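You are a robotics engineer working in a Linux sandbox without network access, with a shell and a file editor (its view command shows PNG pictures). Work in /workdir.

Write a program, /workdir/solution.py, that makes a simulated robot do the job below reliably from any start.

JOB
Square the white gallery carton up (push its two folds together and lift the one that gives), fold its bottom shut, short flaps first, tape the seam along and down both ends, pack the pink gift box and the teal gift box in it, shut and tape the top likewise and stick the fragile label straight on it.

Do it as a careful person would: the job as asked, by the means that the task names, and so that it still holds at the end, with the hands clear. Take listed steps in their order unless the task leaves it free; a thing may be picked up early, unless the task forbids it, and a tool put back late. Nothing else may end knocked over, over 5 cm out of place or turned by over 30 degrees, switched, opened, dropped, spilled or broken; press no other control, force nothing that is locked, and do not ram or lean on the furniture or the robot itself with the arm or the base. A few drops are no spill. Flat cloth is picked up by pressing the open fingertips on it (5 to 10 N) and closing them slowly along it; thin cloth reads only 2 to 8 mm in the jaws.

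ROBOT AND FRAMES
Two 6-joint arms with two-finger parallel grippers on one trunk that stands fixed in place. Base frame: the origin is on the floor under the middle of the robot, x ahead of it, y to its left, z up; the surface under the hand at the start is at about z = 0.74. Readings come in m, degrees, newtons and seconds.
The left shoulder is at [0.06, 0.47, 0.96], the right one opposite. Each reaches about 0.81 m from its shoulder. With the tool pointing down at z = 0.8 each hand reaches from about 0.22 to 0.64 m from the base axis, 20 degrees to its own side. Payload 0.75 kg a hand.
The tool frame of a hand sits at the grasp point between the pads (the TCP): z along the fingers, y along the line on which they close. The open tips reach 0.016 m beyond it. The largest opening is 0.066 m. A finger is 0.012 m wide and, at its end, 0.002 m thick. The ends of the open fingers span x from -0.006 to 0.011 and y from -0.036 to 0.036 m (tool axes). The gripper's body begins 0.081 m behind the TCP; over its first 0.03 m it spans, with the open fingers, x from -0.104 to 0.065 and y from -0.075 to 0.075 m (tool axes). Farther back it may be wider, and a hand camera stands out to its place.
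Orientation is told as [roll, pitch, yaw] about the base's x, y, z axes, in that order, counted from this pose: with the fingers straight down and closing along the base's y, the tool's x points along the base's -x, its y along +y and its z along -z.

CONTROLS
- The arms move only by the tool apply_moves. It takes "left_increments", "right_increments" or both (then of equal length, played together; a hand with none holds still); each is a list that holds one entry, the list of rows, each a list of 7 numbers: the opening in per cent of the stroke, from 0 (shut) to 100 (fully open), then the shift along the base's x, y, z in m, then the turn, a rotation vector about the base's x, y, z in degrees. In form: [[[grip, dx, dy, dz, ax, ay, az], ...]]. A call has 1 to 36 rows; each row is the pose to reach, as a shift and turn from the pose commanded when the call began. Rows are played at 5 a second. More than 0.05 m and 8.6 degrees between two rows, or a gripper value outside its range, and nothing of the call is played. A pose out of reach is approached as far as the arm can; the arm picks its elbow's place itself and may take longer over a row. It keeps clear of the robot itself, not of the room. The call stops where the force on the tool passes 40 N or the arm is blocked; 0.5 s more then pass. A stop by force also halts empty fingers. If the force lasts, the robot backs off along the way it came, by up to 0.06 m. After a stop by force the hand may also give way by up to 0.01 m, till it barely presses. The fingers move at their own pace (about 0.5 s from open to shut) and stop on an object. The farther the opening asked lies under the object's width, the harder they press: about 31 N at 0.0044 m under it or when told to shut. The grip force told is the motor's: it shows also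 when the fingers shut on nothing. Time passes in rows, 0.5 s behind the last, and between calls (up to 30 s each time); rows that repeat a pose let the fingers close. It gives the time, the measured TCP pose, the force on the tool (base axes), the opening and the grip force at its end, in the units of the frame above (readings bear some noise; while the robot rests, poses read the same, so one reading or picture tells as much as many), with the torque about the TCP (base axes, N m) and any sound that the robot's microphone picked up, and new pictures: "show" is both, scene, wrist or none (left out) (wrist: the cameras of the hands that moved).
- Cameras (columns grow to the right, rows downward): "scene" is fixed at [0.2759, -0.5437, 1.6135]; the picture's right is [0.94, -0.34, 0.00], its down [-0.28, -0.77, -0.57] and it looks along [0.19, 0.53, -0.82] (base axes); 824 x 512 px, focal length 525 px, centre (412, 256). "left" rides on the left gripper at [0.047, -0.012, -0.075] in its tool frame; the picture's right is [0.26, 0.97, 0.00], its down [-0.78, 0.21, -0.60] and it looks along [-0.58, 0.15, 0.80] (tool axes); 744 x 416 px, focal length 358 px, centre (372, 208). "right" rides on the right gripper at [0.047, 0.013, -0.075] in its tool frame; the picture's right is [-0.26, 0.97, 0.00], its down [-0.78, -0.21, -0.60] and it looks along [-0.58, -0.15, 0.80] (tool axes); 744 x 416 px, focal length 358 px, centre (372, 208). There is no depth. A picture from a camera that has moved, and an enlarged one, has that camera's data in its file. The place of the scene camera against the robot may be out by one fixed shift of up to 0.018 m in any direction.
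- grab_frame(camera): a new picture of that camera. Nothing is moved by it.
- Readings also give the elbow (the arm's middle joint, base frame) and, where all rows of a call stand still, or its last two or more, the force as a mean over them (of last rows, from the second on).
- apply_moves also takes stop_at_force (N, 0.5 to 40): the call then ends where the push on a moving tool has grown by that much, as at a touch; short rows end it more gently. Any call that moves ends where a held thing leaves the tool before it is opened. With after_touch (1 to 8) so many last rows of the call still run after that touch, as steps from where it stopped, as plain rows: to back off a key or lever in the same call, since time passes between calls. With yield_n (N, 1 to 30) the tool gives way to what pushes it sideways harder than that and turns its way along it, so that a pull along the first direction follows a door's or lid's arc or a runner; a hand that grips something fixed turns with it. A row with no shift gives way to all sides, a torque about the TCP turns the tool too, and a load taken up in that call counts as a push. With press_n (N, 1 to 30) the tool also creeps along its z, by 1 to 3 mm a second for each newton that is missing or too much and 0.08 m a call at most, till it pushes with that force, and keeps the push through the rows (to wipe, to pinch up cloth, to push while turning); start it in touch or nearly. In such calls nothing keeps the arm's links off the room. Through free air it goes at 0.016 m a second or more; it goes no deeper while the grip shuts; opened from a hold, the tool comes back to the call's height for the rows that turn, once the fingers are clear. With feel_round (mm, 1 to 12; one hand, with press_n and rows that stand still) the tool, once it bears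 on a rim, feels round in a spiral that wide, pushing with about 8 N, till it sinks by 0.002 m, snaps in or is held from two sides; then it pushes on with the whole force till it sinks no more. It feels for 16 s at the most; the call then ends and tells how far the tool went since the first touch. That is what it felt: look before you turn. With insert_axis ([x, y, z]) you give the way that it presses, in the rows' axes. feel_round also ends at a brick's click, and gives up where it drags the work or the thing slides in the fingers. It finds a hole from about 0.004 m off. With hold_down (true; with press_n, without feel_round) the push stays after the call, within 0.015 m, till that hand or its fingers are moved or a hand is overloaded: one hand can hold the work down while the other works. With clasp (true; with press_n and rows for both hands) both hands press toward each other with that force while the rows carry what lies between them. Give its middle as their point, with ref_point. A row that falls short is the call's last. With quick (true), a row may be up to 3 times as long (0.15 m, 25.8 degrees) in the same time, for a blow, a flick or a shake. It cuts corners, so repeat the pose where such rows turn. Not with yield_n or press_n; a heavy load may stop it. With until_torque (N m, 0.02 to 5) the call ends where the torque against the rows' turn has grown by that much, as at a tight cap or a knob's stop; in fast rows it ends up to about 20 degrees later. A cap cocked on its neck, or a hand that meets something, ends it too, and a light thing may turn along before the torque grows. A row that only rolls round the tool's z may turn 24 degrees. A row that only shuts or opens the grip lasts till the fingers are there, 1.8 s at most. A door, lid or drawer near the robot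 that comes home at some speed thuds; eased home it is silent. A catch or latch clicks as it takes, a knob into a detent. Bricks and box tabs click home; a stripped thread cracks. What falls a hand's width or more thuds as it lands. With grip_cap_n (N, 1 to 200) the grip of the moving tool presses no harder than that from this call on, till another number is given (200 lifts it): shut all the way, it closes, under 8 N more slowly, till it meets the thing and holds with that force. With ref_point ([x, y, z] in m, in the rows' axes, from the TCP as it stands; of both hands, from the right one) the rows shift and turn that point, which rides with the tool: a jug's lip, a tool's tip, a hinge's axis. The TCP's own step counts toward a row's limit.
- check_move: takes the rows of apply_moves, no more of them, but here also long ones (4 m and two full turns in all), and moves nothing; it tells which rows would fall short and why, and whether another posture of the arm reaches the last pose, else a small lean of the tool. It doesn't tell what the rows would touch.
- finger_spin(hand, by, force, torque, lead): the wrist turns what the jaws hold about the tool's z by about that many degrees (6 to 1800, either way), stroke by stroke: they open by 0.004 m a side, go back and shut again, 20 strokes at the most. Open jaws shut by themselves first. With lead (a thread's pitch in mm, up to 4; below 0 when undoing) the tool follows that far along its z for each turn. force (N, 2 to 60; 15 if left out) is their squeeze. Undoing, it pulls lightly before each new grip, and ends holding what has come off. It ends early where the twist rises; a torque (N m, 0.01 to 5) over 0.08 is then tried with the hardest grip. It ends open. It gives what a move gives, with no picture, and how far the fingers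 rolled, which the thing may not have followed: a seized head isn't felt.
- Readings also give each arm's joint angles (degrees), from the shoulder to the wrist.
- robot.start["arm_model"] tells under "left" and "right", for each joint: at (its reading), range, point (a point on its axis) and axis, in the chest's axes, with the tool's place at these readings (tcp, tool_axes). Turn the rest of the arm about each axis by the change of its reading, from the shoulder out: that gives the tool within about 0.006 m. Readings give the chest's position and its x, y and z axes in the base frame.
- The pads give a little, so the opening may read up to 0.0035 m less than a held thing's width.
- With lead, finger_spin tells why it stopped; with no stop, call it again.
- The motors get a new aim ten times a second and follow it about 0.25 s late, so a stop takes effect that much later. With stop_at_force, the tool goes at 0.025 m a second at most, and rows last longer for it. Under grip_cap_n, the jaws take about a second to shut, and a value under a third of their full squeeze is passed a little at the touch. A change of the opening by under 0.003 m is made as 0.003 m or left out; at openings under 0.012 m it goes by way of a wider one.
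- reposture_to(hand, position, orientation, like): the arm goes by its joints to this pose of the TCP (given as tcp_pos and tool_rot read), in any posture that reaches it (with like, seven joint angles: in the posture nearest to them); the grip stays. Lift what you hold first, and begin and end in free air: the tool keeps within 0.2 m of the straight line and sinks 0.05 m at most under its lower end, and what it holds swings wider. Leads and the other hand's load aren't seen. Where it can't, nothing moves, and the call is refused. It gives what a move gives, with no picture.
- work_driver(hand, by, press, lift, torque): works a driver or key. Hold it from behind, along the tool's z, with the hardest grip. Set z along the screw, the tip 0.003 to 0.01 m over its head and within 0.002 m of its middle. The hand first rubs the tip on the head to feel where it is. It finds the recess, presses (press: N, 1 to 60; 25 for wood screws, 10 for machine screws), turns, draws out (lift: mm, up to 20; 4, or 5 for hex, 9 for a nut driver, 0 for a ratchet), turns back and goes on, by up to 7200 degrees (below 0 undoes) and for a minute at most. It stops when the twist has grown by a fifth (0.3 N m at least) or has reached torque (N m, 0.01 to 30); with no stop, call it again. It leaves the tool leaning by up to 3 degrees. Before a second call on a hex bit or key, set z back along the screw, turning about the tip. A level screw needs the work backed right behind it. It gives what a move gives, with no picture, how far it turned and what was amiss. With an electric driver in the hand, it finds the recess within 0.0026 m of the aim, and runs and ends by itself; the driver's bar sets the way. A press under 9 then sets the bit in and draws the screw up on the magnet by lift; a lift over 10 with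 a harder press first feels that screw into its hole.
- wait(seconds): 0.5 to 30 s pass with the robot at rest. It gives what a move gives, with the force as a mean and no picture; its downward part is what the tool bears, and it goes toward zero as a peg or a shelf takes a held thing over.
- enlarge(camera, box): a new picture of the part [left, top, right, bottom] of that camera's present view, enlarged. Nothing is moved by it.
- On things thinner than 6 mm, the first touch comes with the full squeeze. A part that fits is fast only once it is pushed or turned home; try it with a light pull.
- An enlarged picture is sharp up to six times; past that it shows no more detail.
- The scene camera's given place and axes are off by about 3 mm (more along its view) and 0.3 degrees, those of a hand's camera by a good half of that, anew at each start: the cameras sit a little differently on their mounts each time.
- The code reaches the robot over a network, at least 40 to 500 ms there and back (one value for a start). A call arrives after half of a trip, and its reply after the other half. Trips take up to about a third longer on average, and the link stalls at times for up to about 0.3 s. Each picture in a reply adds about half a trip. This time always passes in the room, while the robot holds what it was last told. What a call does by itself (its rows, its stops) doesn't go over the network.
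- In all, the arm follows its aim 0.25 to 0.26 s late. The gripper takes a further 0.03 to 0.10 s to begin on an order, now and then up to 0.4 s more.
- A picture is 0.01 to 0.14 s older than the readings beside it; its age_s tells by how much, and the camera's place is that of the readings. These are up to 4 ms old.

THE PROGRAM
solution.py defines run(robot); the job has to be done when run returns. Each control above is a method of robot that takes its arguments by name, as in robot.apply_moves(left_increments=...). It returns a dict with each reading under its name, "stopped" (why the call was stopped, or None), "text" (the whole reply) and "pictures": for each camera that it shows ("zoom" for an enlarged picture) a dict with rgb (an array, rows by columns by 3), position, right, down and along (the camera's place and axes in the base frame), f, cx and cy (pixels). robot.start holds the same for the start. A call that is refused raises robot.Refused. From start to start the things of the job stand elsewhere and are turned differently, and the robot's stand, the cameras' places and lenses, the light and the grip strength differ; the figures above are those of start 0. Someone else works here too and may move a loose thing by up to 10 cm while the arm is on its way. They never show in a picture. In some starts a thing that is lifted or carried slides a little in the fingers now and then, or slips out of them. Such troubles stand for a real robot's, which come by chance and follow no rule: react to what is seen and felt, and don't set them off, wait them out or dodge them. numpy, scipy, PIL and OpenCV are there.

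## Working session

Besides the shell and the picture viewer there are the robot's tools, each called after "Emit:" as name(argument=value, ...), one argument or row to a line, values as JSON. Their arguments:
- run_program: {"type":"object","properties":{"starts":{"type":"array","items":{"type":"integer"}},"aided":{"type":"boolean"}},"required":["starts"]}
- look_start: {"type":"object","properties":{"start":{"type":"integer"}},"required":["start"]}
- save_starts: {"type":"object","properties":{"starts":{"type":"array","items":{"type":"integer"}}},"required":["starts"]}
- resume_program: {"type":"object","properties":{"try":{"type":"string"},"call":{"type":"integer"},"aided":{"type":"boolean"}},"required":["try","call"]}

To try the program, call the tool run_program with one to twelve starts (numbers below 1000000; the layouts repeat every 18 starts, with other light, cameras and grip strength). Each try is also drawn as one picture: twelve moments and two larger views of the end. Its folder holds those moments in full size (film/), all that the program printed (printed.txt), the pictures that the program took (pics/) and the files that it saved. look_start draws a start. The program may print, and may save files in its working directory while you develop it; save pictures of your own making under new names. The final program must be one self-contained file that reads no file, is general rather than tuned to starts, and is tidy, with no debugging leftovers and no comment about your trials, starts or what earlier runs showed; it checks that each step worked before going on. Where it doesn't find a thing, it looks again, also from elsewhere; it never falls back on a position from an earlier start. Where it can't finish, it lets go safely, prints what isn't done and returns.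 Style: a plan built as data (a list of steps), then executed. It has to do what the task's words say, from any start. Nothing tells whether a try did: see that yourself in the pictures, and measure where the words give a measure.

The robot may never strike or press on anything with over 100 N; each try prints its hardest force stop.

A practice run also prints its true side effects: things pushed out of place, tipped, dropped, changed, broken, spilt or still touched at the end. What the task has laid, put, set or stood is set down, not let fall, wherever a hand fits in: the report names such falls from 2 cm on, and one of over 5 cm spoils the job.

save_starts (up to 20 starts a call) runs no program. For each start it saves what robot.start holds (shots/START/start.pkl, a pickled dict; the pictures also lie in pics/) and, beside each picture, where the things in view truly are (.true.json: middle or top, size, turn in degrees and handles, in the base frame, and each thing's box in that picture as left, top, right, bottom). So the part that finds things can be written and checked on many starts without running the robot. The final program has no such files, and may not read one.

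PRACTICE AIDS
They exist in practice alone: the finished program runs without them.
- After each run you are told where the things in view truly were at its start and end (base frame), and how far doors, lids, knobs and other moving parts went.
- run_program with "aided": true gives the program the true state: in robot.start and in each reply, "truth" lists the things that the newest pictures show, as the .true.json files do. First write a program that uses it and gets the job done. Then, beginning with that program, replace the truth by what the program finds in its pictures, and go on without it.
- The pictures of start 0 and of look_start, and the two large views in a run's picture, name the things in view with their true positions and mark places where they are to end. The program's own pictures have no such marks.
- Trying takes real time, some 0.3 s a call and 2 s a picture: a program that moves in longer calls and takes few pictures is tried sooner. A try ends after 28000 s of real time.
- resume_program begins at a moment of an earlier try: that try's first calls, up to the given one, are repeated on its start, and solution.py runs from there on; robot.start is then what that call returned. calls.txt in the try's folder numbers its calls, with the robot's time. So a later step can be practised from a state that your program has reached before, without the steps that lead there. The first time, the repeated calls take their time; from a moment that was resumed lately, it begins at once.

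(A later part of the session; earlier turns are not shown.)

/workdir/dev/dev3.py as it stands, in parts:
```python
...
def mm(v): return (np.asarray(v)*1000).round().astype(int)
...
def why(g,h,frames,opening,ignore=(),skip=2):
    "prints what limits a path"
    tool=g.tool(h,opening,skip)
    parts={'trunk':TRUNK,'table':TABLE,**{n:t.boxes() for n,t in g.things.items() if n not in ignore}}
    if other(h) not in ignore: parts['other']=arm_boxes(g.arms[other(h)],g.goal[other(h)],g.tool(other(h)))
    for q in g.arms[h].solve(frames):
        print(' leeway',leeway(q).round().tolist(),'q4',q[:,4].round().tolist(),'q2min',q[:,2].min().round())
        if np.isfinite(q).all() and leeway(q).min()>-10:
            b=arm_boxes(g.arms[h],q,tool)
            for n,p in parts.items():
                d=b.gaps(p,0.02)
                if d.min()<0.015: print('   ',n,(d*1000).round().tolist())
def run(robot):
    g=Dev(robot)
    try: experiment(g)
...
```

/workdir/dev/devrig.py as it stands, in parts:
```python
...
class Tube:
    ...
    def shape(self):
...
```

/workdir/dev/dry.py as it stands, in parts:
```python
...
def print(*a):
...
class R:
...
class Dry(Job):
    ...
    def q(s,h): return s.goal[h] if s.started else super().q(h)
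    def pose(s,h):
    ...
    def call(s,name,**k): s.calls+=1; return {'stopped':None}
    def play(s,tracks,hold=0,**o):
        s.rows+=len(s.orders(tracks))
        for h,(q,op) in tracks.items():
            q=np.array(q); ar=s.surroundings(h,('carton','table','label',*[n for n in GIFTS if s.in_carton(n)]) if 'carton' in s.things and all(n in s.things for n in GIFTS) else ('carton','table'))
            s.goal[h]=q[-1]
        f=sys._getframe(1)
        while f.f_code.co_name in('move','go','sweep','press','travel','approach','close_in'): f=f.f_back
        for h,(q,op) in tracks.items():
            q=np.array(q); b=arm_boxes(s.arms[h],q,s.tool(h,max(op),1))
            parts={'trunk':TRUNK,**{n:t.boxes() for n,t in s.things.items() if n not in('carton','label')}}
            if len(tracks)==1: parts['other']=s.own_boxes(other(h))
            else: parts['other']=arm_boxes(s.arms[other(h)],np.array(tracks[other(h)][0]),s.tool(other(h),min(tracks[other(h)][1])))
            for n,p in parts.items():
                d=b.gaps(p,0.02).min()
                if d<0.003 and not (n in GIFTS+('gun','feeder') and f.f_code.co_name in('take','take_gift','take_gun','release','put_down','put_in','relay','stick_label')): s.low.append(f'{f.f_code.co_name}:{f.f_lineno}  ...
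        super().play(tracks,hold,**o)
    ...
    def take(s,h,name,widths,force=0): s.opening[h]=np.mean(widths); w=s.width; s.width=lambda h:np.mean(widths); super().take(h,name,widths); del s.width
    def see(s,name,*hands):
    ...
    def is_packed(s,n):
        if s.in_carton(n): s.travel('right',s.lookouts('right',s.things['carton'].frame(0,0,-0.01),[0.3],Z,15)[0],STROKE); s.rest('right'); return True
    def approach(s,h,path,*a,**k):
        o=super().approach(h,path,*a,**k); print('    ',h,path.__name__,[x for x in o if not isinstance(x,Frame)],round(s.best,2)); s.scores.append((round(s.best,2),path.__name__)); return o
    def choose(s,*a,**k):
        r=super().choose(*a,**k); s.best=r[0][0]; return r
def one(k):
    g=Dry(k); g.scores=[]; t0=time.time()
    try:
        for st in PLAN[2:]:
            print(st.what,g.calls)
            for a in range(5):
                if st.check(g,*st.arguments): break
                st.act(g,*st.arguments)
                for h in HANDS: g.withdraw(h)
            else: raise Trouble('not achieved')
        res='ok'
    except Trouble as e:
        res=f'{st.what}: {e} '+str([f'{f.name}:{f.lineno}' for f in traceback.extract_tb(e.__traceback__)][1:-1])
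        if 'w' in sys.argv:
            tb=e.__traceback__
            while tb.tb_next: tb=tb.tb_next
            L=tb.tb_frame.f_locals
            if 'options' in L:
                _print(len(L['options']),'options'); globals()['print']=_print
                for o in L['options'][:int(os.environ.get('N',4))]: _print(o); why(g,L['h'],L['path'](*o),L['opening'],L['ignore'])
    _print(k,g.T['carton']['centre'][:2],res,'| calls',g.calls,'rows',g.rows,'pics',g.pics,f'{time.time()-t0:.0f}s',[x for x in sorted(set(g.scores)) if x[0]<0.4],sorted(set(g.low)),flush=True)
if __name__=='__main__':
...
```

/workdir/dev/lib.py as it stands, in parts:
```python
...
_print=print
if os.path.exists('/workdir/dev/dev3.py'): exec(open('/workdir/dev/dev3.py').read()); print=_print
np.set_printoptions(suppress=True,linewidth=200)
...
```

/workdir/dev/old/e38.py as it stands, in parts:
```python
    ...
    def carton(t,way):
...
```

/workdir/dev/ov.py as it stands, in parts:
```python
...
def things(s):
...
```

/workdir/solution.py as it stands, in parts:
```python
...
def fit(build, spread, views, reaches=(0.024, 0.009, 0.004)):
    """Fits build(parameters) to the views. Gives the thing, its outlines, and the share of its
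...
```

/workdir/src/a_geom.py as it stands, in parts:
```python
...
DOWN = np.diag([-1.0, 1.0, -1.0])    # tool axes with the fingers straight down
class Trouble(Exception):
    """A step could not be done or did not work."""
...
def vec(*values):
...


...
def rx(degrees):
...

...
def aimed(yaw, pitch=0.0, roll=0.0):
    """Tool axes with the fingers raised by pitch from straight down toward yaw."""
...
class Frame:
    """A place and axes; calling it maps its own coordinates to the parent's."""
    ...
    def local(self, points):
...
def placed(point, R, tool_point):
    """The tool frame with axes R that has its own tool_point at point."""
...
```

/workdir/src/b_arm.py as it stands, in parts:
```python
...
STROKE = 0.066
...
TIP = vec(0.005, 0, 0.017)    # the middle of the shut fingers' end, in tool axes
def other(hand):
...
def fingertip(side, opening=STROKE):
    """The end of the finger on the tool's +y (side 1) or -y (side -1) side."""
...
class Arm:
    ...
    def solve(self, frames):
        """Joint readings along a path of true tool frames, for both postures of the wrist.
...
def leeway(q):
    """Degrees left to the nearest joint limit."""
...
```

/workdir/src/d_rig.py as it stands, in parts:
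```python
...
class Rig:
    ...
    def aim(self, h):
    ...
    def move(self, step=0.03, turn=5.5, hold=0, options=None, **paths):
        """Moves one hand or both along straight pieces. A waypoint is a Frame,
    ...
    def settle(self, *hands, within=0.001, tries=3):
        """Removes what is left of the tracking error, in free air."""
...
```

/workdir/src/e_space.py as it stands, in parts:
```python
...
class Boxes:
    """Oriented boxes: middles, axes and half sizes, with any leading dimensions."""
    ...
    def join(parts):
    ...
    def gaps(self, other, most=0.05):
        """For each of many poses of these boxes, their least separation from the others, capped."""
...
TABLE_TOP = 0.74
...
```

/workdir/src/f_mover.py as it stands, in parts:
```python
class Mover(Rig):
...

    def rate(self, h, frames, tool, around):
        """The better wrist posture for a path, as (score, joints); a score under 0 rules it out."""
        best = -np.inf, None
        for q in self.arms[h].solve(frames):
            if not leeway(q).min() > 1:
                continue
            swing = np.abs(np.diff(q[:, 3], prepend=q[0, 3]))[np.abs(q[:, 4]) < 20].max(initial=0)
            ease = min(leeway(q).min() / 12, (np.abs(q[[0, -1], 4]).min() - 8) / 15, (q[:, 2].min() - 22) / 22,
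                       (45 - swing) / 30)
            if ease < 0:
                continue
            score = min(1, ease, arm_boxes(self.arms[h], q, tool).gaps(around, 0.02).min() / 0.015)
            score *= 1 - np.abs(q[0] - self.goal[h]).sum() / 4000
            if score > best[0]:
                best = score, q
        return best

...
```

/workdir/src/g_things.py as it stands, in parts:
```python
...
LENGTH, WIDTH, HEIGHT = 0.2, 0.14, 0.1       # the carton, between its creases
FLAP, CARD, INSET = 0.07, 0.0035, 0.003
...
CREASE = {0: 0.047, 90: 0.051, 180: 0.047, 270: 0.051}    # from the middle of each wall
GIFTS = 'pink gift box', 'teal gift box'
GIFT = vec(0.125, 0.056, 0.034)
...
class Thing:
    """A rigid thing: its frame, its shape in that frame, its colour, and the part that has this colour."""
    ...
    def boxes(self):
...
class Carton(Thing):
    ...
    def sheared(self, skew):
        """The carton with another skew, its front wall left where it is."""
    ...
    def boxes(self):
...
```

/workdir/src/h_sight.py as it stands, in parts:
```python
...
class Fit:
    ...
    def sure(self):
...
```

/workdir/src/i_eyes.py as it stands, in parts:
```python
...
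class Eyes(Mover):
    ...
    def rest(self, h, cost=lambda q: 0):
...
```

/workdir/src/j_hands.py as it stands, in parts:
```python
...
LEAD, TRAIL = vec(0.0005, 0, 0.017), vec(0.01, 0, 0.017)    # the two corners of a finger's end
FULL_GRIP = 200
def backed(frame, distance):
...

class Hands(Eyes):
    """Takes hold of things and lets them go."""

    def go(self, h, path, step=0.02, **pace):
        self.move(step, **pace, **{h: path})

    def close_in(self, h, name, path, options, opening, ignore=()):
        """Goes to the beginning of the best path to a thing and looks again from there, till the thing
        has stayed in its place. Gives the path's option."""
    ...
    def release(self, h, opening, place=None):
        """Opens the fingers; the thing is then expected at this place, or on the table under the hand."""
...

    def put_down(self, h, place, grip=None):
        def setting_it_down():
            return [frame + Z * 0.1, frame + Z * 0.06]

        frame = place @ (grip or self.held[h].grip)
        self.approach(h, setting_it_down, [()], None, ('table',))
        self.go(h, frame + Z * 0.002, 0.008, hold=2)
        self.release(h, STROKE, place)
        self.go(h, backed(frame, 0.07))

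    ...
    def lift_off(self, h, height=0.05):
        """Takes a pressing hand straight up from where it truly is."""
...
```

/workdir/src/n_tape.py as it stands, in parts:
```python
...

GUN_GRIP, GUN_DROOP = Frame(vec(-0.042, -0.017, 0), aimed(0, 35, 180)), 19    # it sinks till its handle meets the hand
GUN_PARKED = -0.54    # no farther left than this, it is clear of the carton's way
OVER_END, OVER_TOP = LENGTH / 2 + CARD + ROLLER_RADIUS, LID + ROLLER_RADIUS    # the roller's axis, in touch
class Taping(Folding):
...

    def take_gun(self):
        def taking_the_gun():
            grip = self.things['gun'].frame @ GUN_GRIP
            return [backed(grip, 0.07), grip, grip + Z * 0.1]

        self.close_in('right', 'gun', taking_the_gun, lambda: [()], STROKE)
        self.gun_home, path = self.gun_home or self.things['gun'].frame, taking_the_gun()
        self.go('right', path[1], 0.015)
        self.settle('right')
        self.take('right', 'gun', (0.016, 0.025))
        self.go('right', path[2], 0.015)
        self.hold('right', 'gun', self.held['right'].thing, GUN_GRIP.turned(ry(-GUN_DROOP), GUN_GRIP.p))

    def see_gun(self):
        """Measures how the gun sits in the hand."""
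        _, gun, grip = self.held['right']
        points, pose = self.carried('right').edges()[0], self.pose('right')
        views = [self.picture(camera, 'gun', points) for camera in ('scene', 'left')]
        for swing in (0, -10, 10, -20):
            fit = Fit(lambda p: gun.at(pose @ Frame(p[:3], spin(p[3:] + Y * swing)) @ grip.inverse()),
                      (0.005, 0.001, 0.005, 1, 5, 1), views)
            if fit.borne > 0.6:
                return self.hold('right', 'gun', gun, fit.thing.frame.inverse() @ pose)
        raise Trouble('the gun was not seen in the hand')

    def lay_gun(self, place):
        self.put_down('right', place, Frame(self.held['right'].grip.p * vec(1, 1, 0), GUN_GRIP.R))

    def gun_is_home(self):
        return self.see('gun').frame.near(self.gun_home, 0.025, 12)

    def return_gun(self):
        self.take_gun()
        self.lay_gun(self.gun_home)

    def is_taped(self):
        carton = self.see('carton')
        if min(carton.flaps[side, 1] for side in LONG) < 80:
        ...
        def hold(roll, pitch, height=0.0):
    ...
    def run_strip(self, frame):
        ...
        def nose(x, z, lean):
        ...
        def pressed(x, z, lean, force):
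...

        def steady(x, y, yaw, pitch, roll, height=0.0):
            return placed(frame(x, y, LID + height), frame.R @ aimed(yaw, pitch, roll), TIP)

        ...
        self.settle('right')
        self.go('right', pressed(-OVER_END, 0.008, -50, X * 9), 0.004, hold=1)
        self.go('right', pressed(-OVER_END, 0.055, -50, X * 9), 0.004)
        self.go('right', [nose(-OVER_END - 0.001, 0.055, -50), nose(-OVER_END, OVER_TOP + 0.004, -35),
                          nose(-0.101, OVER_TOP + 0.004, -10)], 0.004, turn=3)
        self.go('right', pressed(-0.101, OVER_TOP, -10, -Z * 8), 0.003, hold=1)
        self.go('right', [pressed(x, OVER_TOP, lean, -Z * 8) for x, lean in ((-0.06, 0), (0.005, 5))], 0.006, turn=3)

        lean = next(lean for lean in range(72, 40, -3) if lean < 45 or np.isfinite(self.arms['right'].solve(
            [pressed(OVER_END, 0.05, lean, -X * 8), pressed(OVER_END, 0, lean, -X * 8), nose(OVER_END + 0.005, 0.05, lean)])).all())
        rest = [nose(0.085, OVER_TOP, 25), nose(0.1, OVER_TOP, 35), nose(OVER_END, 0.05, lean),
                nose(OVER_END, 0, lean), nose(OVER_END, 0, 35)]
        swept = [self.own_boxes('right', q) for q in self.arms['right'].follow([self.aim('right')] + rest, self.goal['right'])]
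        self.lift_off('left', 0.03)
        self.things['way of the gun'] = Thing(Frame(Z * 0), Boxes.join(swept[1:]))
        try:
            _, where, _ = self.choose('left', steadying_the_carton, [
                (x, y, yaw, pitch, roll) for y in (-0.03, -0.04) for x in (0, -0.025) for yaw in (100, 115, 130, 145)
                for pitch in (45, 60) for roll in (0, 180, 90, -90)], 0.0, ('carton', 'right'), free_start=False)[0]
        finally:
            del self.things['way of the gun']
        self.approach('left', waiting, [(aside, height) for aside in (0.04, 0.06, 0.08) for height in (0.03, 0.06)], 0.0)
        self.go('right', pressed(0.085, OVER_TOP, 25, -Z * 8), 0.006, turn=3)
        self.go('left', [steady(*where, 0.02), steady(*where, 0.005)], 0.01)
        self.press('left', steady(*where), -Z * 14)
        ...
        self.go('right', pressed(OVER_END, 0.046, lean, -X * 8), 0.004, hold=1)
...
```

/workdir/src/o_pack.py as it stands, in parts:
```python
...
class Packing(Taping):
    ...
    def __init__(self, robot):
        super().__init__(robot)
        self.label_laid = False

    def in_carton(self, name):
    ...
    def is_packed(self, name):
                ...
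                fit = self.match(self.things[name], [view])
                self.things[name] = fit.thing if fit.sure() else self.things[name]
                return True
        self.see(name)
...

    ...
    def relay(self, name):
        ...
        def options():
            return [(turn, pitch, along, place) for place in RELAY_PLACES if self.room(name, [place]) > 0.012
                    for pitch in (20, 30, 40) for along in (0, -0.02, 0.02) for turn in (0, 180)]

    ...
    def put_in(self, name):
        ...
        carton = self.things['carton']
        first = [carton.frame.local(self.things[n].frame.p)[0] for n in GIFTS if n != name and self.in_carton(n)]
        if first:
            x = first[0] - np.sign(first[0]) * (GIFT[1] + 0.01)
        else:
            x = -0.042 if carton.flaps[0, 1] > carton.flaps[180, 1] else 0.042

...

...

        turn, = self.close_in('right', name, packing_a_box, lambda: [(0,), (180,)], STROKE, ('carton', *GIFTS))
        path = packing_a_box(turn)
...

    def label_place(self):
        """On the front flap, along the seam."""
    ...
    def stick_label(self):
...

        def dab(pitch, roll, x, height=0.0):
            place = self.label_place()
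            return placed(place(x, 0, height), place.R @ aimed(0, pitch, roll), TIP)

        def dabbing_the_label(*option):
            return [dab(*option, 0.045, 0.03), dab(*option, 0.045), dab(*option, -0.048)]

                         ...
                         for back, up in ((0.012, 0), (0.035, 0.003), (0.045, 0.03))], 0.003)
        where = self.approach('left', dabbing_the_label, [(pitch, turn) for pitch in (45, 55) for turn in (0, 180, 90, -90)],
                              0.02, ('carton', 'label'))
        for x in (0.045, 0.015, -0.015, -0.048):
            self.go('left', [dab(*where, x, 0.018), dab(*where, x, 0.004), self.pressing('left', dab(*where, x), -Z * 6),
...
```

```bash
cd /workdir; cat > src/k_square.py <<'E'


# -------------------------------------------------------- squaring the carton

class Squaring(Hands):
    """Opens the flat carton and sets it square."""

    def is_square(self):
        return abs(self.see('carton').skew) < 11

    def square_up(self):
        if self.things['carton'].skew < -76:
            self.lift_fold()
        else:
            self.push_wall()

    def scoop(self, x, angle, radius=0.127, out=0.004):
        """The right hand, with its lower finger under the wall that rises at this angle to the free fold."""
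        base = self.things['carton'].base()
        point = vec(x, -LENGTH / 2, 0) + rx(-angle) @ vec(0, -radius, -out)
        return placed(base(point), base.R @ rx(45) @ DOWN, fingertip(-1))

    def lift_fold(self):
        """The left hand holds the lower layer down by the ledge that its longer flap leaves;
        the right one gets a finger under the fold that gives and swings it up toward the other."""
        def pin(lean, y, x, z):
            base = self.things['carton'].base()
            return placed(base(x - CREASE[0] - FLAP, y, z - CARD), base.R @ rx(-lean) @ aimed(0, 28), LEAD)

        def under(radius, z):
            return self.scoop(-0.1, 0, radius, CARD - z)

        def pinning_the_ledge(*option):
            return [pin(*option, -0.012, 0.04), pin(*option, 0, 0.003)]

        def lifting_the_fold():
            return [under(0.155, 0.04), under(0.131, 0.001), self.scoop(-0.1, 35), self.scoop(-0.1, 70)]

        self.close_in('right', 'carton', lifting_the_fold, lambda: [()], STROKE)
        where = self.close_in('left', 'carton', pinning_the_ledge, lambda: [
            (lean, y) for lean in (0, 12, 24, 35) for y in (-0.01, 0.015, 0.04)], 0.0)
        self.move(0.01, left=pin(*where, -0.012, 0.008), right=under(0.148, 0.008))
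        self.settle('left', 'right')
        self.move(0.004, hold=1, left=pin(*where, -0.012, -0.005), right=under(0.148, -0.005))
        left, right = self.pose('left')(LEAD)[2] - TABLE_TOP, self.pose('right')(fingertip(-1))[2] - TABLE_TOP
        self.move(0.004, left=pin(*where, -0.01, left + 0.007), right=under(0.146, right + 0.001))
        self.settle('left')
        self.go('left', [pin(*where, 0.003, left + 0.007), pin(*where, 0.002, left - 0.003)], 0.003, hold=1)
        ledge = self.pose('left')(LEAD)[2] - TABLE_TOP - left
        print('touch', mm([left, right]), 'ledge', round(ledge * 1000, 1), where)
        if not 0.0015 < ledge < 0.0058:
            raise Trouble('the finger has missed the lower flap')
        self.go('right', under(0.13, right + 0.001), 0.003)
        self.go('right', [self.scoop(-0.1, angle) for angle in range(10, 71, 10)], 0.01, hold=3)
        self.go('right', [self.scoop(-0.1, angle) for angle in range(60, 14, -5)] + [self.scoop(-0.1, 15, 0.17)], 0.01)
        self.things['carton'] = self.things['carton'].sheared(-63)
        self.lift_off('left', 0.015)
        self.go('left', self.aim('left') + vec(-0.02, 0, 0.02))

    def push_wall(self):
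        """With the lower flap held down, pushes the short wall far past upright, since it springs back."""
        def pin(yaw, y, x, z):
            base = self.things['carton'].base()
            return placed(base(-0.107 + x, y, z), base.R @ aimed(yaw, 45), TRAIL)

        def holding_the_flap(*option):
            return [pin(*option, -0.035, 0.015), pin(*option, 0, 0.008), pin(*option, 0, 0)]

        def pushing_the_wall():
            start = self.things['carton'].skew + 90
            return ([self.scoop(-0.02, start, 0.15, 0.02), self.scoop(-0.02, start, 0.127, 0.015)]
                    + [self.scoop(-0.02, angle) for angle in np.linspace(start, 145, 20)])

        for opening, yaws in ((STROKE, (0, -12)), (0.03, (-20, -35)), (0.01, (-45, -60))):
            with contextlib.suppress(NoPosture):
                where = self.close_in('left', 'carton', holding_the_flap, lambda: [
                    (yaw, y) for yaw in yaws for y in (-0.03, -0.015, 0, 0.015)], opening)
                break
        else:
            raise Trouble('the left hand cannot reach the lower flap')
        self.approach('right', pushing_the_wall, [()], STROKE, ('carton',))
        self.go('left', [pin(*where, 0, 0.008), pin(*where, 0, -0.008)], 0.006)
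        self.go('right', pushing_the_wall()[1:], 0.015)
        self.call('wait', seconds=4)
        self.go('right', [self.scoop(-0.02, angle) for angle in range(140, 74, -5)] + [self.scoop(-0.02, 75, 0.15, 0.04)], 0.012)
        self.things['carton'] = self.things['carton'].sheared(-5)
        self.lift_off('left', 0.012)
        self.go('left', self.aim('left') + vec(-0.04, 0, 0.01))
E
python3 dev/dry.py 6 v w
```

```text
square the carton up 0
     right lifting_the_fold [] 0.58
     left pinning_the_ledge [0, -0.01] 0.94
touch [0 0] ledge 3.5 (0, -0.01)
     left holding_the_flap [0, 0] 0.88
     right pushing_the_wall [] 0.96
stand the carton with its bottom up 27
     right carrying_the_carton [270, -1, 15, 180] 0.64
fold the short flaps of the bottom 37
     right bending_a_flap [180, -1, 0] 0.95
     right folding_a_short_flap [90] 0.56
     left folding_a_short_flap [-90] 0.86
fold the long flaps of the bottom 58
     right folding_a_long_flap [90, 20] 0.94
     left folding_a_long_flap [180, 55] 0.63
tape the bottom 69
1 options
()
 leeway [35.0, 31.0, 44.0] q4 [11.0, 14.0, 12.0] q2min 132.0
 leeway [35.0, 17.0, 38.0] q4 [-11.0, -14.0, -12.0] q2min 132.0
6 [0.47, -0.02] tape the bottom: the right hand has no posture for taking the gun ['tape:80', 'take_gun:22', 'close_in:22', 'approach:58', 'approach:60', 'choose:60'] | calls 69 rows 712 pics 29 2s [] []
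```

```bash
cd /workdir; python3 - <<'E'
s=open('src/n_tape.py').read()
a=s.index("GUN_GRIP, GUN_DROOP"); b=s.index("GUN_PARKED")
s=s[:a]+"GUN_GRIP, GUN_PITCHES = vec(-0.042, -0.017, 0), (35, 27, 19, 10)\nGUN_SUNK = Frame(GUN_GRIP, aimed(0, 54, 180))    # lifted, the gun sinks till its handle meets the hand\n"+s[b:]
a=s.index("    def take_gun"); b=s.index("    def see_gun")
s=s[:a]+'''    def take_gun(self):
        def taking_the_gun(pitch):
            grip = self.things['gun'].frame @ Frame(GUN_GRIP, aimed(0, pitch, 180))
            return [backed(grip, 0.07), grip, grip + Z * 0.06, grip + Z * 0.15]

        path = taking_the_gun(*self.close_in('right', 'gun', taking_the_gun, lambda: [(p,) for p in GUN_PITCHES], STROKE))
        self.gun_home = self.gun_home or self.things['gun'].frame
        self.go('right', path[1], 0.015)
        self.settle('right')
        self.take('right', 'gun', (0.016, 0.025), 16)
        self.go('right', path[2:], 0.012)
        self.go('right', 0.0, hold=2, options={'grip_cap_n': FULL_GRIP})
        self.hold('right', 'gun', self.held['right'].thing, GUN_SUNK)

'''+s[b:]
a=s.index("    def lay_gun"); b=s.index("    def gun_is_home")
s=s[:a]+'''    def lay_gun(self, place):
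        """The nose touches down first, and the handle turns level in the fingers."""
        def laying_the_gun(pitch):
            grip = place @ Frame(self.held['right'].grip.p * vec(1, 1, 0), aimed(0, pitch, 180))
            return [grip + Z * 0.15, grip + Z * 0.06, grip + Z * 0.002, backed(grip, 0.07)]

        path = laying_the_gun(*self.approach('right', laying_the_gun, [(pitch,) for pitch in GUN_PITCHES], None, ('table',)))
        self.go('right', path[1:3], 0.008, hold=2, options={'grip_cap_n': 16})
        self.release('right', STROKE, place)
        self.go('right', path[3])

'''+s[b:]
open('src/n_tape.py','w').write(s)
s=open('src/j_hands.py').read()
s=s.replace("def put_down(self, h, place, grip=None):","def put_down(self, h, place):").replace("place @ (grip or self.held[h].grip)","place @ self.held[h].grip").replace("return [frame + Z * 0.1, frame + Z * 0.06]","return [frame + Z * 0.05, frame]")
open('src/j_hands.py','w').write(s)
E
python3 dev/dry.py 6 v w | tail -n +15
```

```text
     left folding_a_long_flap [180, 55] 0.63
tape the bottom 69
     right taking_the_gun [19] 0.73
     left holding_the_flaps [0, 45] 0.94
     right starting_the_strip [] 0.75
     left waiting [0.04, 0.03] 0.77
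     right laying_the_gun [19] 0.84Traceback (most recent call last):
  File "/workdir/dev/dry.py", line 85, in <module>
    if len(ks)==1: one(ks[0])
                   ~~~^^^^^^^
  File "/workdir/dev/dry.py", line 67, in one
    if st.check(g,*st.arguments): break
       ~~~~~~~~^^^^^^^^^^^^^^^^^
  File "/workdir/src/n_tape.py", line 71, in is_taped
    view = self.picture(h, 'carton', points)
  File "/workdir/src/i_eyes.py", line 37, in picture
    picture = self.call('enlarge', camera='scene', box=box)['pictures']['zoom']
              ~~~~~~~~~~~~~~~~~~~~~~~~~~~~~~~~~~~~~~~~~~~~~^^^^^^^^^^^^
KeyError: 'pictures'
```

```bash
cd /workdir; sed -i 's/if st.check(g,\*st.arguments): break/if getattr(g,st.check.__name__)(*st.arguments): break/; s/st.act(g,\*st.arguments)/getattr(g,st.act.__name__)(*st.arguments)/' dev/dry.py; python3 dev/dry.py 6 v w | tail -n +22
```

```text
turn the carton over 111
     right tipping_the_carton [0.46, -0.1] 0.88
     left steadying_the_carton [180, 45, 180] 0.78
     right carrying_the_carton [270, 1, 15, 180] 0.71
pack the pink gift box 140
     left relaying_a_box [0, 20, -0.02] 0.94
     right packing_a_box [180] 0.86
pack the teal gift box 163
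     left relaying_a_box [180, 20, -0.02] 0.92
     right packing_a_box [0] 0.69
stand the carton with its top up 186
0 options
6 [0.47, -0.02] stand the carton with its top up: the right hand has no posture for carrying the carton ['stand:27', 'carry:53', 'close_in:22', 'approach:58', 'approach:60', 'choose:60'] | calls 187 rows 2113 pics 52 5s [] ['lift_off:69 l-other -24']
```

```bash
cd /workdir; python3 - <<'E'
s=open('src/o_pack.py').read()
s=s.replace("        self.label_laid = False\n","        self.contents = {}    # gift box: its place along the carton\n        self.label_laid = False\n")
s=s.replace("""                self.things[name] = fit.thing if fit.sure() else self.things[name]
                return True""","""                box = self.things.pop(name)
                self.contents[name] = carton.frame.local((fit.thing if fit.sure() else box).frame.p)[0]
                return True""")
s=s.replace("""        first = [carton.frame.local(self.things[n].frame.p)[0] for n in GIFTS if n != name and self.in_carton(n)]
        if first:
            x = first[0] - np.sign(first[0]) * (GIFT[1] + 0.01)
""","""        if self.contents:
            first, = self.contents.values()
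            x = first - np.sign(first) * (GIFT[1] + 0.01)
""").replace("STROKE, ('carton', *GIFTS))","STROKE, ('carton',))")
open('src/o_pack.py','w').write(s)
s=open('dev/dry.py').read()
s=s.replace("s.rest('right'); return True","s.rest('right'); s.contents[n]=s.things['carton'].frame.local(s.things.pop(n).frame.p)[0]; return True")
s=s.replace("'approach','close_in')","'approach','close_in','lift_off')")
a=s.index("        for h,(q,op) in tracks.items():\n            q=np.array(q); ar="); b=s.index("        f=sys._getframe(1)\n        while")
s=s[:a]+s[b:]
open('dev/dry.py','w').write(s)
E
python3 dev/dry.py 6 v w | tail -n +31;  python3 dev/dry.py
```

```text
     right packing_a_box [0] 0.69
stand the carton with its top up 186
     right carrying_the_carton [90, 1, 0, 0] 0.96
fold the short flaps of the top 196
     right folding_a_short_flap [-90] 0.76
     left folding_a_short_flap [-90] 0.85
fold the long flaps of the top 208
     right folding_a_long_flap [90, 20] 0.92
     left folding_a_long_flap [-90, 55] 0.82
tape the top 219
     right taking_the_gun [19] 0.87
     left holding_the_flaps [0, 45] 0.89
     right starting_the_strip [] 0.94
     left waiting [0.04, 0.06] 0.77
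     right laying_the_gun [19] 0.71
put the gun back 261
stick the label on 262
     left taking_the_label [90] 0.92
     left laying_the_label [np.float64(90.0)] 0.39
8 options
(45, 0)
 leeway [nan, nan, nan] q4 [nan, nan, nan] q2min nan
 leeway [nan, nan, nan] q4 [nan, nan, nan] q2min nan
(45, 180)
 leeway [-0.0, -1.0, 25.0] q4 [48.0, 43.0, 20.0] q2min 19.0
 leeway [-0.0, -1.0, 24.0] q4 [-48.0, -43.0, -20.0] q2min 19.0
(45, 90)
 leeway [nan, nan, nan] q4 [nan, nan, nan] q2min nan
 leeway [nan, nan, nan] q4 [nan, nan, nan] q2min nan
(45, -90)
 leeway [nan, nan, nan] q4 [nan, nan, nan] q2min nan
 leeway [nan, nan, nan] q4 [nan, nan, nan] q2min nan
6 [0.47, -0.02] stick the label on: the left hand has no posture for dabbing the label ['stick_label:165', 'approach:55', 'approach:60', 'choose:57'] | calls 275 rows 3226 pics 81 8s [(np.float64(0.39), 'laying_the_label')] ['run_strip:158 r-trunk -10', 'run_strip:159 r-trunk -9', 'tip_over:102 l-other -24']
0 [0.47, -0.123] pack the teal gift box: the left hand has no posture for relaying a box ['pack:48', 'relay:68', 'close_in:22', 'approach:55', 'approach:60', 'choose:57'] | calls 171 rows 1958 pics 47 6s [(np.float64(0.16), 'holding_the_flap')] ['tip_over:102 l-other -24']
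1 [np.float64(0.52), np.float64(-0.16999999999999998)] stick the label on: the left hand has no posture for dabbing the label ['stick_label:165', 'approach:55', 'approach:60', 'choose:57'] | calls 296 rows 3475 pics 81 8s [(np.float64(0.15), 'holding_the_flap'), (np.float64(0.3), 'laying_the_label'), (np.float64(0.31), 'pinning_the_ledge')] ['run_strip:158 r-trunk -10', 'run_strip:159 r-trunk -9', 'tip_over:102 l-other -24']
3 [0.42, -0.02] square the carton up: the left hand cannot reach the lower flap ['square_up:15'] | calls 18 rows 199 pics 6 0s [] []
4 [0.419, -0.072] square the carton up: the left hand cannot reach the lower flap ['square_up:15'] | calls 18 rows 192 pics 6 0s [] []
5 [0.42, -0.12] square the carton up: the left hand cannot reach the lower flap ['square_up:15'] | calls 18 rows 195 pics 6 0s [] ['lift_fold:58 l-trunk 1', 'withdraw:84 l-trunk 1']
2 [0.52, -0.12] stick the label on: the left hand has no posture for dabbing the label ['stick_label:165', 'approach:55', 'approach:60', 'choose:57'] | calls 269 rows 3067 pics 81 7s [] ['run_strip:158 r-trunk -10', 'run_strip:159 r-trunk -9', 'tip_over:102 l-other -24']
7 [0.42, -0.02] square the carton up: the left hand cannot reach the lower flap ['square_up:15'] | calls 16 rows 149 pics 6 0s [] []
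8 [0.42, -0.02] square the carton up: the left hand cannot reach the lower flap ['square_up:15'] | calls 18 rows 164 pics 6 0s [] []
6 [0.47, -0.02] stick the label on: the left hand has no posture for dabbing the label ['stick_label:165', 'approach:55', 'approach:60', 'choose:57'] | calls 275 rows 3226 pics 81 7s [(np.float64(0.39), 'laying_the_label')] ['run_strip:158 r-trunk -10', 'run_strip:159 r-trunk -9', 'tip_over:102 l-other -24']
9 [0.47, -0.12] pack the teal gift box: the left hand has no posture for relaying a box ['pack:48', 'relay:68', 'close_in:22', 'approach:55', 'approach:60', 'choose:57'] | calls 175 rows 1992 pics 47 5s [(np.float64(0.21), 'holding_the_flap')] ['tip_over:102 l-other -24']
11 [0.42, -0.07] square the carton up: the left hand cannot reach the lower flap ['square_up:15'] | calls 18 rows 192 pics 6 0s [] []
10 [0.47, -0.07] stick the label on: the left hand has no posture for dabbing the label ['stick_label:165', 'approach:55', 'approach:60', 'choose:57'] | calls 271 rows 3060 pics 81 7s [(np.float64(0.39), 'laying_the_label')] ['run_strip:158 r-trunk -10', 'run_strip:159 r-trunk -9', 'tip_over:102 l-other -24']
13 [0.42, -0.17] square the carton up: the left hand cannot reach the lower flap ['square_up:15'] | calls 18 rows 192 pics 6 0s [] ['lift_fold:58 l-trunk 1', 'withdraw:84 l-trunk 1']
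12 [0.467, -0.122] stick the label on: the left hand has no posture for dabbing the label ['stick_label:165', 'approach:55', 'approach:60', 'choose:57'] | calls 287 rows 3342 pics 81 8s [(np.float64(0.26), 'holding_the_flap'), (np.float64(0.39), 'laying_the_label')] ['run_strip:158 r-trunk -10', 'run_strip:159 r-trunk -9', 'tip_over:102 l-other -24']
15 [0.42, -0.12] square the carton up: the left hand cannot reach the lower flap ['square_up:15'] | calls 18 rows 200 pics 6 0s [] ['lift_fold:58 l-trunk 1', 'withdraw:84 l-trunk 1']
16 [0.42, -0.02] square the carton up: the left hand cannot reach the lower flap ['square_up:15'] | calls 17 rows 155 pics 6 0s [] []
17 [0.42, -0.07] square the carton up: the left hand cannot reach the lower flap ['square_up:15'] | calls 18 rows 192 pics 6 0s [] []
14 [np.float64(0.52), np.float64(-0.12)] pack the teal gift box: the left hand has no posture for relaying a box ['pack:48', 'relay:68', 'close_in:22', 'approach:55', 'approach:60', 'choose:57'] | calls 171 rows 1947 pics 47 5s [] ['tip_over:102 l-other -24']
```

```bash
cd /workdir; python3 - <<'E'
s=open('dev/dev3.py').read()
s=s.replace("""                if d.min()<0.015: print('   ',n,(d*1000).round().tolist())""","""                if d.min()<0.015:
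                    i=int(np.argmin(d)); k=np.argmin([Boxes(b.middle[i:i+1,j:j+1],b.axes[i:i+1,j:j+1],b.half[i:i+1,j:j+1]).gaps(p)[0] for j in range(b.middle.shape[1])])
                    print('   ',n,mm(d).tolist(),'box',k,'of',b.middle.shape[1])""")
s=s.replace("    for q in g.arms[h].solve(frames):\n        print(' leeway',leeway(q).round().tolist(),'q4',q[:,4].round().tolist(),'q2min',q[:,2].min().round())","    for q in sorted(g.arms[h].solve(frames),key=lambda q:-leeway(q).min())[:1]:\n        print(' leeway',leeway(q).round().tolist(),'q4',q[:,4].round().tolist(),'q2min',q[:,2].min().round())")
open('dev/dev3.py','w').write(s)
s=open('dev/dry.py').read()
s=s.replace("""        r=super().choose(*a,**k); s.best=r[0][0]; return r""","""        if a[1].__name__==os.environ.get('WHY'):
            globals()['print']=_print
            for o in a[2][eval(os.environ.get('SL','slice(4)'))]: _print([x for x in o if not isinstance(x,Frame)]); why(s,a[0],a[1](*o),a[3],a[4] if len(a)>4 else ())
            globals()['print']=lambda *a:0
        r=super().choose(*a,**k); s.best=r[0][0]; return r""")
open('dev/dry.py','w').write(s)
E
WHY=holding_the_flap SL='slice(0,8,3)' python3 dev/dry.py 3; WHY=holding_the_flap SL='slice(3,8,4)' python3 dev/dry.py 13;  WHY=relaying_a_box SL='slice(0,18,3)' python3 dev/dry.py 0 | tail -22
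```

```text
[0, -0.03]
 leeway [14.0, 12.0, 11.0] q4 [-61.0, -59.0, -59.0] q2min 68.0
    trunk [-14, 18, 13] box 2 of 10
[0, 0.015]
 leeway [21.0, 19.0, 18.0] q4 [56.0, 54.0, 53.0] q2min 83.0
    trunk [-14, 18, 13] box 2 of 10
[-12, 0]
 leeway [23.0, 21.0, 20.0] q4 [-47.0, -45.0, -44.0] q2min 88.0
    trunk [-19, 15, 10] box 2 of 10
[-20, -0.03]
 leeway [22.0, 20.0, 19.0] q4 [-42.0, -40.0, -39.0] q2min 84.0
    trunk [-18, 15, 10] box 2 of 10
[-20, 0.015]
 leeway [28.0, 26.0, 24.0] q4 [-39.0, -37.0, -36.0] q2min 97.0
    trunk [-18, 15, 10] box 2 of 10
[-35, 0]
 leeway [29.0, 27.0, 26.0] q4 [28.0, 25.0, 25.0] q2min 101.0
    trunk [-17, 17, 16] box 0 of 10
[-45, -0.03]
 leeway [28.0, 25.0, 24.0] q4 [20.0, 18.0, 18.0] q2min 97.0
    trunk [-17, 18, 18] box 0 of 10
[-45, 0.015]
 leeway [32.0, 30.0, 29.0] q4 [21.0, 18.0, 19.0] q2min 108.0
    trunk [-17, 18, 18] box 0 of 10
[-60, 0]
 leeway [32.0, 30.0, 28.0] q4 [-12.0, -10.0, -11.0] q2min 106.0
    trunk [-8, 20, 20] box 0 of 10
3 [0.42, -0.02] square the carton up: the left hand cannot reach the lower flap ['square_up:15'] | calls 18 rows 199 pics 6 0s [] []
[0, 0.015]
 leeway [nan, nan, nan] q4 [nan, nan, nan] q2min nan
[-12, 0.015]
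 leeway [-7.0, nan, nan] q4 [68.0, nan, nan] q2min nan
[-20, 0.015]
 leeway [1.0, -2.0, -3.0] q4 [-56.0, -55.0, -55.0] q2min 38.0
    trunk [-18, 15, 10] box 2 of 10
[-35, 0.015]
 leeway [9.0, 7.0, 6.0] q4 [-39.0, -37.0, -36.0] q2min 56.0
    trunk [-17, 17, 16] box 0 of 10
[-45, 0.015]
 leeway [13.0, 10.0, 9.0] q4 [28.0, 26.0, 26.0] q2min 63.0
    trunk [-17, 18, 18] box 0 of 10
[-60, 0.015]
 leeway [15.0, 12.0, 11.0] q4 [14.0, 13.0, 13.0] q2min 68.0
    trunk [-8, 20, 20] box 0 of 10
13 [0.42, -0.17] square the carton up: the left hand cannot reach the lower flap ['square_up:15'] | calls 18 rows 192 pics 6 0s [] ['lift_fold:58 l-trunk 1', 'withdraw:84 l-trunk 1']
 leeway [21.0, 15.0, 20.0, 26.0, 21.0, 28.0] q4 [93.0, 87.0, 92.0, 29.0, 24.0, 31.0] q2min 66.0
[0, 40, 0]
 leeway [48.0, 38.0, 45.0, 26.0, 20.0, 27.0] q4 [34.0, 32.0, 33.0, 15.0, 10.0, 17.0] q2min 83.0
[180, 40, -0.02]
 leeway [13.0, 7.0, 11.0, 29.0, 30.0, 31.0] q4 [106.0, 100.0, 104.0, 12.0, 13.0, 14.0] q2min 54.0
[0, 20, 0]
 leeway [27.0, 21.0, 25.0, 16.0, 12.0, 18.0] q4 [58.0, 52.0, 57.0, 52.0, 47.0, 54.0] q2min 56.0
    feeder [20, -12, 12, 20, 20, 20] box 6 of 10
[180, 20, -0.02]
 leeway [2.0, -2.0, 2.0, 21.0, 17.0, 22.0] q4 [101.0, 93.0, 98.0, 47.0, 42.0, 49.0] q2min 26.0
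    feeder [20, -2, 20, 20, 20, 20] box 5 of 10
[0, 30, 0]
 leeway [28.0, 21.0, 26.0, 22.0, 18.0, 24.0] q4 [55.0, 49.0, 53.0, 33.0, 28.0, 35.0] q2min 71.0
    feeder [20, -21, 6, 20, 20, 20] box 6 of 10
[180, 30, -0.02]
 leeway [nan, nan, nan, nan, nan, nan] q4 [nan, nan, nan, nan, nan, nan] q2min nan
[0, 40, 0]
 leeway [27.0, 20.0, 26.0, 26.0, 20.0, 27.0] q4 [55.0, 50.0, 53.0, 15.0, 10.0, 17.0] q2min 82.0
    feeder [14, -28, -1, 20, 20, 20] box 6 of 10
[180, 40, -0.02]
 leeway [nan, nan, nan, nan, nan, nan] q4 [nan, nan, nan, nan, nan, nan] q2min nan
0 [0.47, -0.123] pack the teal gift box: the left hand has no posture for relaying a box ['pack:48', 'relay:68', 'close_in:22', 'approach:55', 'approach:60', 'choose:61'] | calls 171 rows 1958 pics 47 6s [(np.float64(0.16), 'holding_the_flap')] ['tip_over:102 l-other -24']
```

```bash
cd /workdir; python3 - <<'E'
s=open('src/j_hands.py').read()
s=s.replace('''class Hands(Eyes):''','''def touching(point, R):
    """The tool frame that has the lowest corner of its shut fingers at the point."""
    return placed(point, R, min((corner + Y * y for corner in (LEAD, TRAIL) for y in (-0.002, 0.002)), key=lambda c: R[2] @ c))


class Hands(Eyes):''')
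open('src/j_hands.py','w').write(s)
s=open('src/f_mover.py').read()
s=s.replace('''    def rate(self''','''    @contextlib.contextmanager
    def keeping_clear(self, parts):
        """Plans made meanwhile also avoid these boxes."""
        self.things['reserved'] = Thing(Frame(Z * 0), Boxes.join(parts))
        try:
            yield
        finally:
            del self.things['reserved']

    def rate(self''')
open('src/f_mover.py','w').write(s)
s=open('src/n_tape.py').read()
a=s.index("        self.things['way of the gun'] ="); b=s.index("        self.approach('left', waiting")
s=s[:a]+'''        with self.keeping_clear(swept[1:]):
            _, where, _ = self.choose('left', steadying_the_carton, [
                (x, y, yaw, pitch, roll) for y in (-0.03, -0.04) for x in (0, -0.025) for yaw in (100, 115, 130, 145)
                for pitch in (45, 60) for roll in (0, 180, 90, -90)], 0.0, ('carton', 'right'), free_start=False)[0]
'''+s[b:]
a=s.index("        lean = next(lean for"); b=s.index("        rest = [nose(0.085")
s=s[:a]+"        lean = max(option for _, option, _ in self.choose(\n            'right', ending_the_strip, [(lean,) for lean in range(72, 50, -3)], None, ('carton', 'left'), free_start=False))[0]\n"+s[b:]
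s=s.replace("        def steady(x, y","""        def ending_the_strip(lean):
            return [nose(OVER_END + 0.004, 0.05, lean), nose(OVER_END, 0.002, lean), pressed(OVER_END, 0.002, lean, -X * 8)]

        def steady(x, y""")
open('src/n_tape.py','w').write(s)
s=open('src/k_square.py').read()
a=s.index("        def pin(yaw, y, x, z):"); b=s.index("        def pushing_the_wall")
s=s[:a]+'''        def pin(lean, yaw, pitch, roll, y, x=0.0, z=0.0):
            base = self.things['carton'].base()
            return touching(base(x - 0.111, y, z), base.R @ rx(-lean) @ aimed(yaw, pitch, roll))

        def holding_the_flap(*option):
            return [pin(*option, -0.012, 0.02), pin(*option)]

'''+s[b:]
a=s.index("        for opening, yaws in"); b=s.index("        self.approach('right', pushing")
s=s[:a]+'''        with self.keeping_clear([self.things['carton'].sheared(skew).boxes() for skew in range(-60, 46, 15)]):
            best = self.choose('left', holding_the_flap, [
                (lean, yaw, pitch, roll, y) for y in (-0.03, 0, 0.02) for lean in (0, 12, 24) for yaw in (0, -15, -30, -45)
                for pitch in (45, 50, 38) for roll in (0, 90, -90)], 0.0, ('carton',), free_start=False)
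        where = self.close_in('left', 'carton', holding_the_flap, lambda: [option for _, option, _ in best[:3]], 0.0)
'''+s[b:]
s=s.replace("return placed(base(x - CREASE[0] - FLAP, y, z - CARD), base.R @ rx(-lean) @ aimed(0, 28), LEAD)","return placed(base(x - CREASE[0] - FLAP, y, z - CARD), base.R @ rx(-lean) @ aimed(0, 28), LEAD)")
s=s.replace("self.go('left', self.aim('left') + vec(-0.04, 0, 0.01))","self.go('left', pin(*where, -0.025, 0.04))").replace("self.go('left', self.aim('left') + vec(-0.02, 0, 0.02))","self.go('left', pin(*where, -0.012, 0.04))")
open('src/k_square.py','w').write(s)
s=open('src/o_pack.py').read()
s=s.replace("for pitch in (20, 30, 40) for along in (0, -0.02, 0.02) for turn in (0, 180)]","for along in (0, -0.02, 0.02, 0.04) for pitch in (20, 10, 30, 40) for turn in (0, 180)]")
s=s.replace("""        def dab(pitch, roll, x, height=0.0):
            place = self.label_place()
            return placed(place(x, 0, height), place.R @ aimed(0, pitch, roll), TIP)""","""        def dab(yaw, pitch, roll, x, height=0.0):
            place = self.label_place()
            return touching(place(x, 0, height), place.R @ aimed(yaw, pitch, roll))""")
s=s.replace("""[(pitch, turn) for pitch in (45, 55) for turn in (0, 180, 90, -90)],
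                              0.02, ('carton', 'label'))""","""[
            (yaw, pitch, turn) for pitch in (55, 65) for yaw in (0, -15) for turn in (0, 180, 90, -90)], 0.0, ('carton', 'label'))""")
s=s.replace("dab(*option, 0.045, 0.03), dab(*option, 0.045), dab","dab(*option, 0.04, 0.03), dab(*option, 0.04), dab").replace("for x in (0.045, 0.015, -0.015, -0.048)","for x in (0.04, 0.01, -0.02, -0.048)")
open('src/o_pack.py','w').write(s)
s=open('dev/dry.py').read()
s=s.replace("if d<0.003 and not (","if d<0.003 and not (f.f_code.co_name=='tip_over' and n=='other') and not (")
s=s.replace("s.scores.append((round(s.best,2),path.__name__))","s.scores.append((float(round(s.best,2)),path.__name__))").replace("_print(k,g.T['carton']['centre'][:2],res,'| calls',g.calls,'rows',g.rows,'pics',g.pics,f'{time.time()-t0:.0f}s',","_print(k,res,")
open('dev/dry.py','w').write(s)
E
WHY=ending_the_strip python3 dev/dry.py 6 | tail -13; python3 dev/dry.py
```

```text
 leeway [26.0, 24.0, 24.0] q4 [95.0, 92.0, 93.0] q2min 56.0
[72]
 leeway [13.0, 9.0, 9.0] q4 [96.0, 94.0, 95.0] q2min 55.0
    trunk [20, -7, -10] box 0 of 15
[69]
 leeway [16.0, 12.0, 12.0] q4 [94.0, 92.0, 93.0] q2min 58.0
    trunk [20, 5, 3] box 0 of 15
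[66]
 leeway [19.0, 15.0, 15.0] q4 [93.0, 90.0, 91.0] q2min 60.0
    trunk [20, 17, 14] box 0 of 15
[63]
 leeway [22.0, 18.0, 18.0] q4 [91.0, 88.0, 89.0] q2min 62.0
6 ok [(0.28, 'dabbing_the_label'), (0.39, 'laying_the_label')] ['run_strip:158 r-trunk 3', 'run_strip:159 r-trunk 3']
1 square the carton up: the left hand has no posture for holding the flap ['square_up:15', 'push_wall:75', 'choose:61'] [(0.31, 'pinning_the_ledge')] []
0 pack the teal gift box: the left hand has no posture for relaying a box ['pack:48', 'relay:68', 'close_in:27', 'approach:55', 'approach:69', 'choose:61'] [(0.24, 'holding_the_flap')] ['push_wall:80 l-trunk 2']
2 ok [(0.32, 'dabbing_the_label'), (0.37, 'holding_the_flap')] ['run_strip:158 r-trunk 3', 'run_strip:159 r-trunk 3']
3 square the carton up: no free way was found for the arm ['square_up:15', 'push_wall:78', 'close_in:27', 'approach:55', 'approach:70', 'travel:64'] [] []
4 square the carton up: no free way was found for the arm ['square_up:15', 'push_wall:78', 'close_in:27', 'approach:55', 'approach:70', 'travel:64'] [] []
6 ok [(0.28, 'dabbing_the_label'), (0.39, 'laying_the_label')] ['run_strip:158 r-trunk 3', 'run_strip:159 r-trunk 3']
5 square the carton up: no free way was found for the arm ['square_up:15', 'push_wall:78', 'close_in:27', 'approach:55', 'approach:70', 'travel:64'] [] []
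7 square the carton up: no free way was found for the arm ['square_up:15', 'push_wall:78', 'close_in:27', 'approach:55', 'approach:70', 'travel:64'] [] []
8 square the carton up: no free way was found for the arm ['square_up:15', 'push_wall:78', 'close_in:27', 'approach:55', 'approach:70', 'travel:64'] [] []
9 pack the teal gift box: the left hand has no posture for relaying a box ['pack:48', 'relay:68', 'close_in:27', 'approach:55', 'approach:69', 'choose:61'] [(0.29, 'holding_the_flap')] ['push_wall:80 l-trunk 2']
10 ok [(0.28, 'dabbing_the_label'), (0.39, 'laying_the_label')] ['run_strip:158 r-trunk 3', 'run_strip:159 r-trunk 3']
11 square the carton up: no free way was found for the arm ['square_up:15', 'push_wall:78', 'close_in:27', 'approach:55', 'approach:70', 'travel:64'] [] []
13 square the carton up: the left hand has no posture for holding the flap ['square_up:15', 'push_wall:75', 'choose:61'] [] []
12 ok [(0.28, 'dabbing_the_label'), (0.33, 'holding_the_flap'), (0.39, 'laying_the_label')] ['push_wall:80 l-trunk 2', 'run_strip:158 r-trunk 3', 'run_strip:159 r-trunk 3']
14 pack the teal gift box: the left hand has no posture for relaying a box ['pack:48', 'relay:68', 'close_in:27', 'approach:55', 'approach:69', 'choose:61'] [(0.37, 'holding_the_flap')] []
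15 square the carton up: no free way was found for the arm ['square_up:15', 'push_wall:78', 'close_in:27', 'approach:55', 'approach:70', 'travel:64'] [] []
16 square the carton up: no free way was found for the arm ['square_up:15', 'push_wall:78', 'close_in:27', 'approach:55', 'approach:70', 'travel:64'] [] []
17 square the carton up: no free way was found for the arm ['square_up:15', 'push_wall:78', 'close_in:27', 'approach:55', 'approach:70', 'travel:64'] [] []
```

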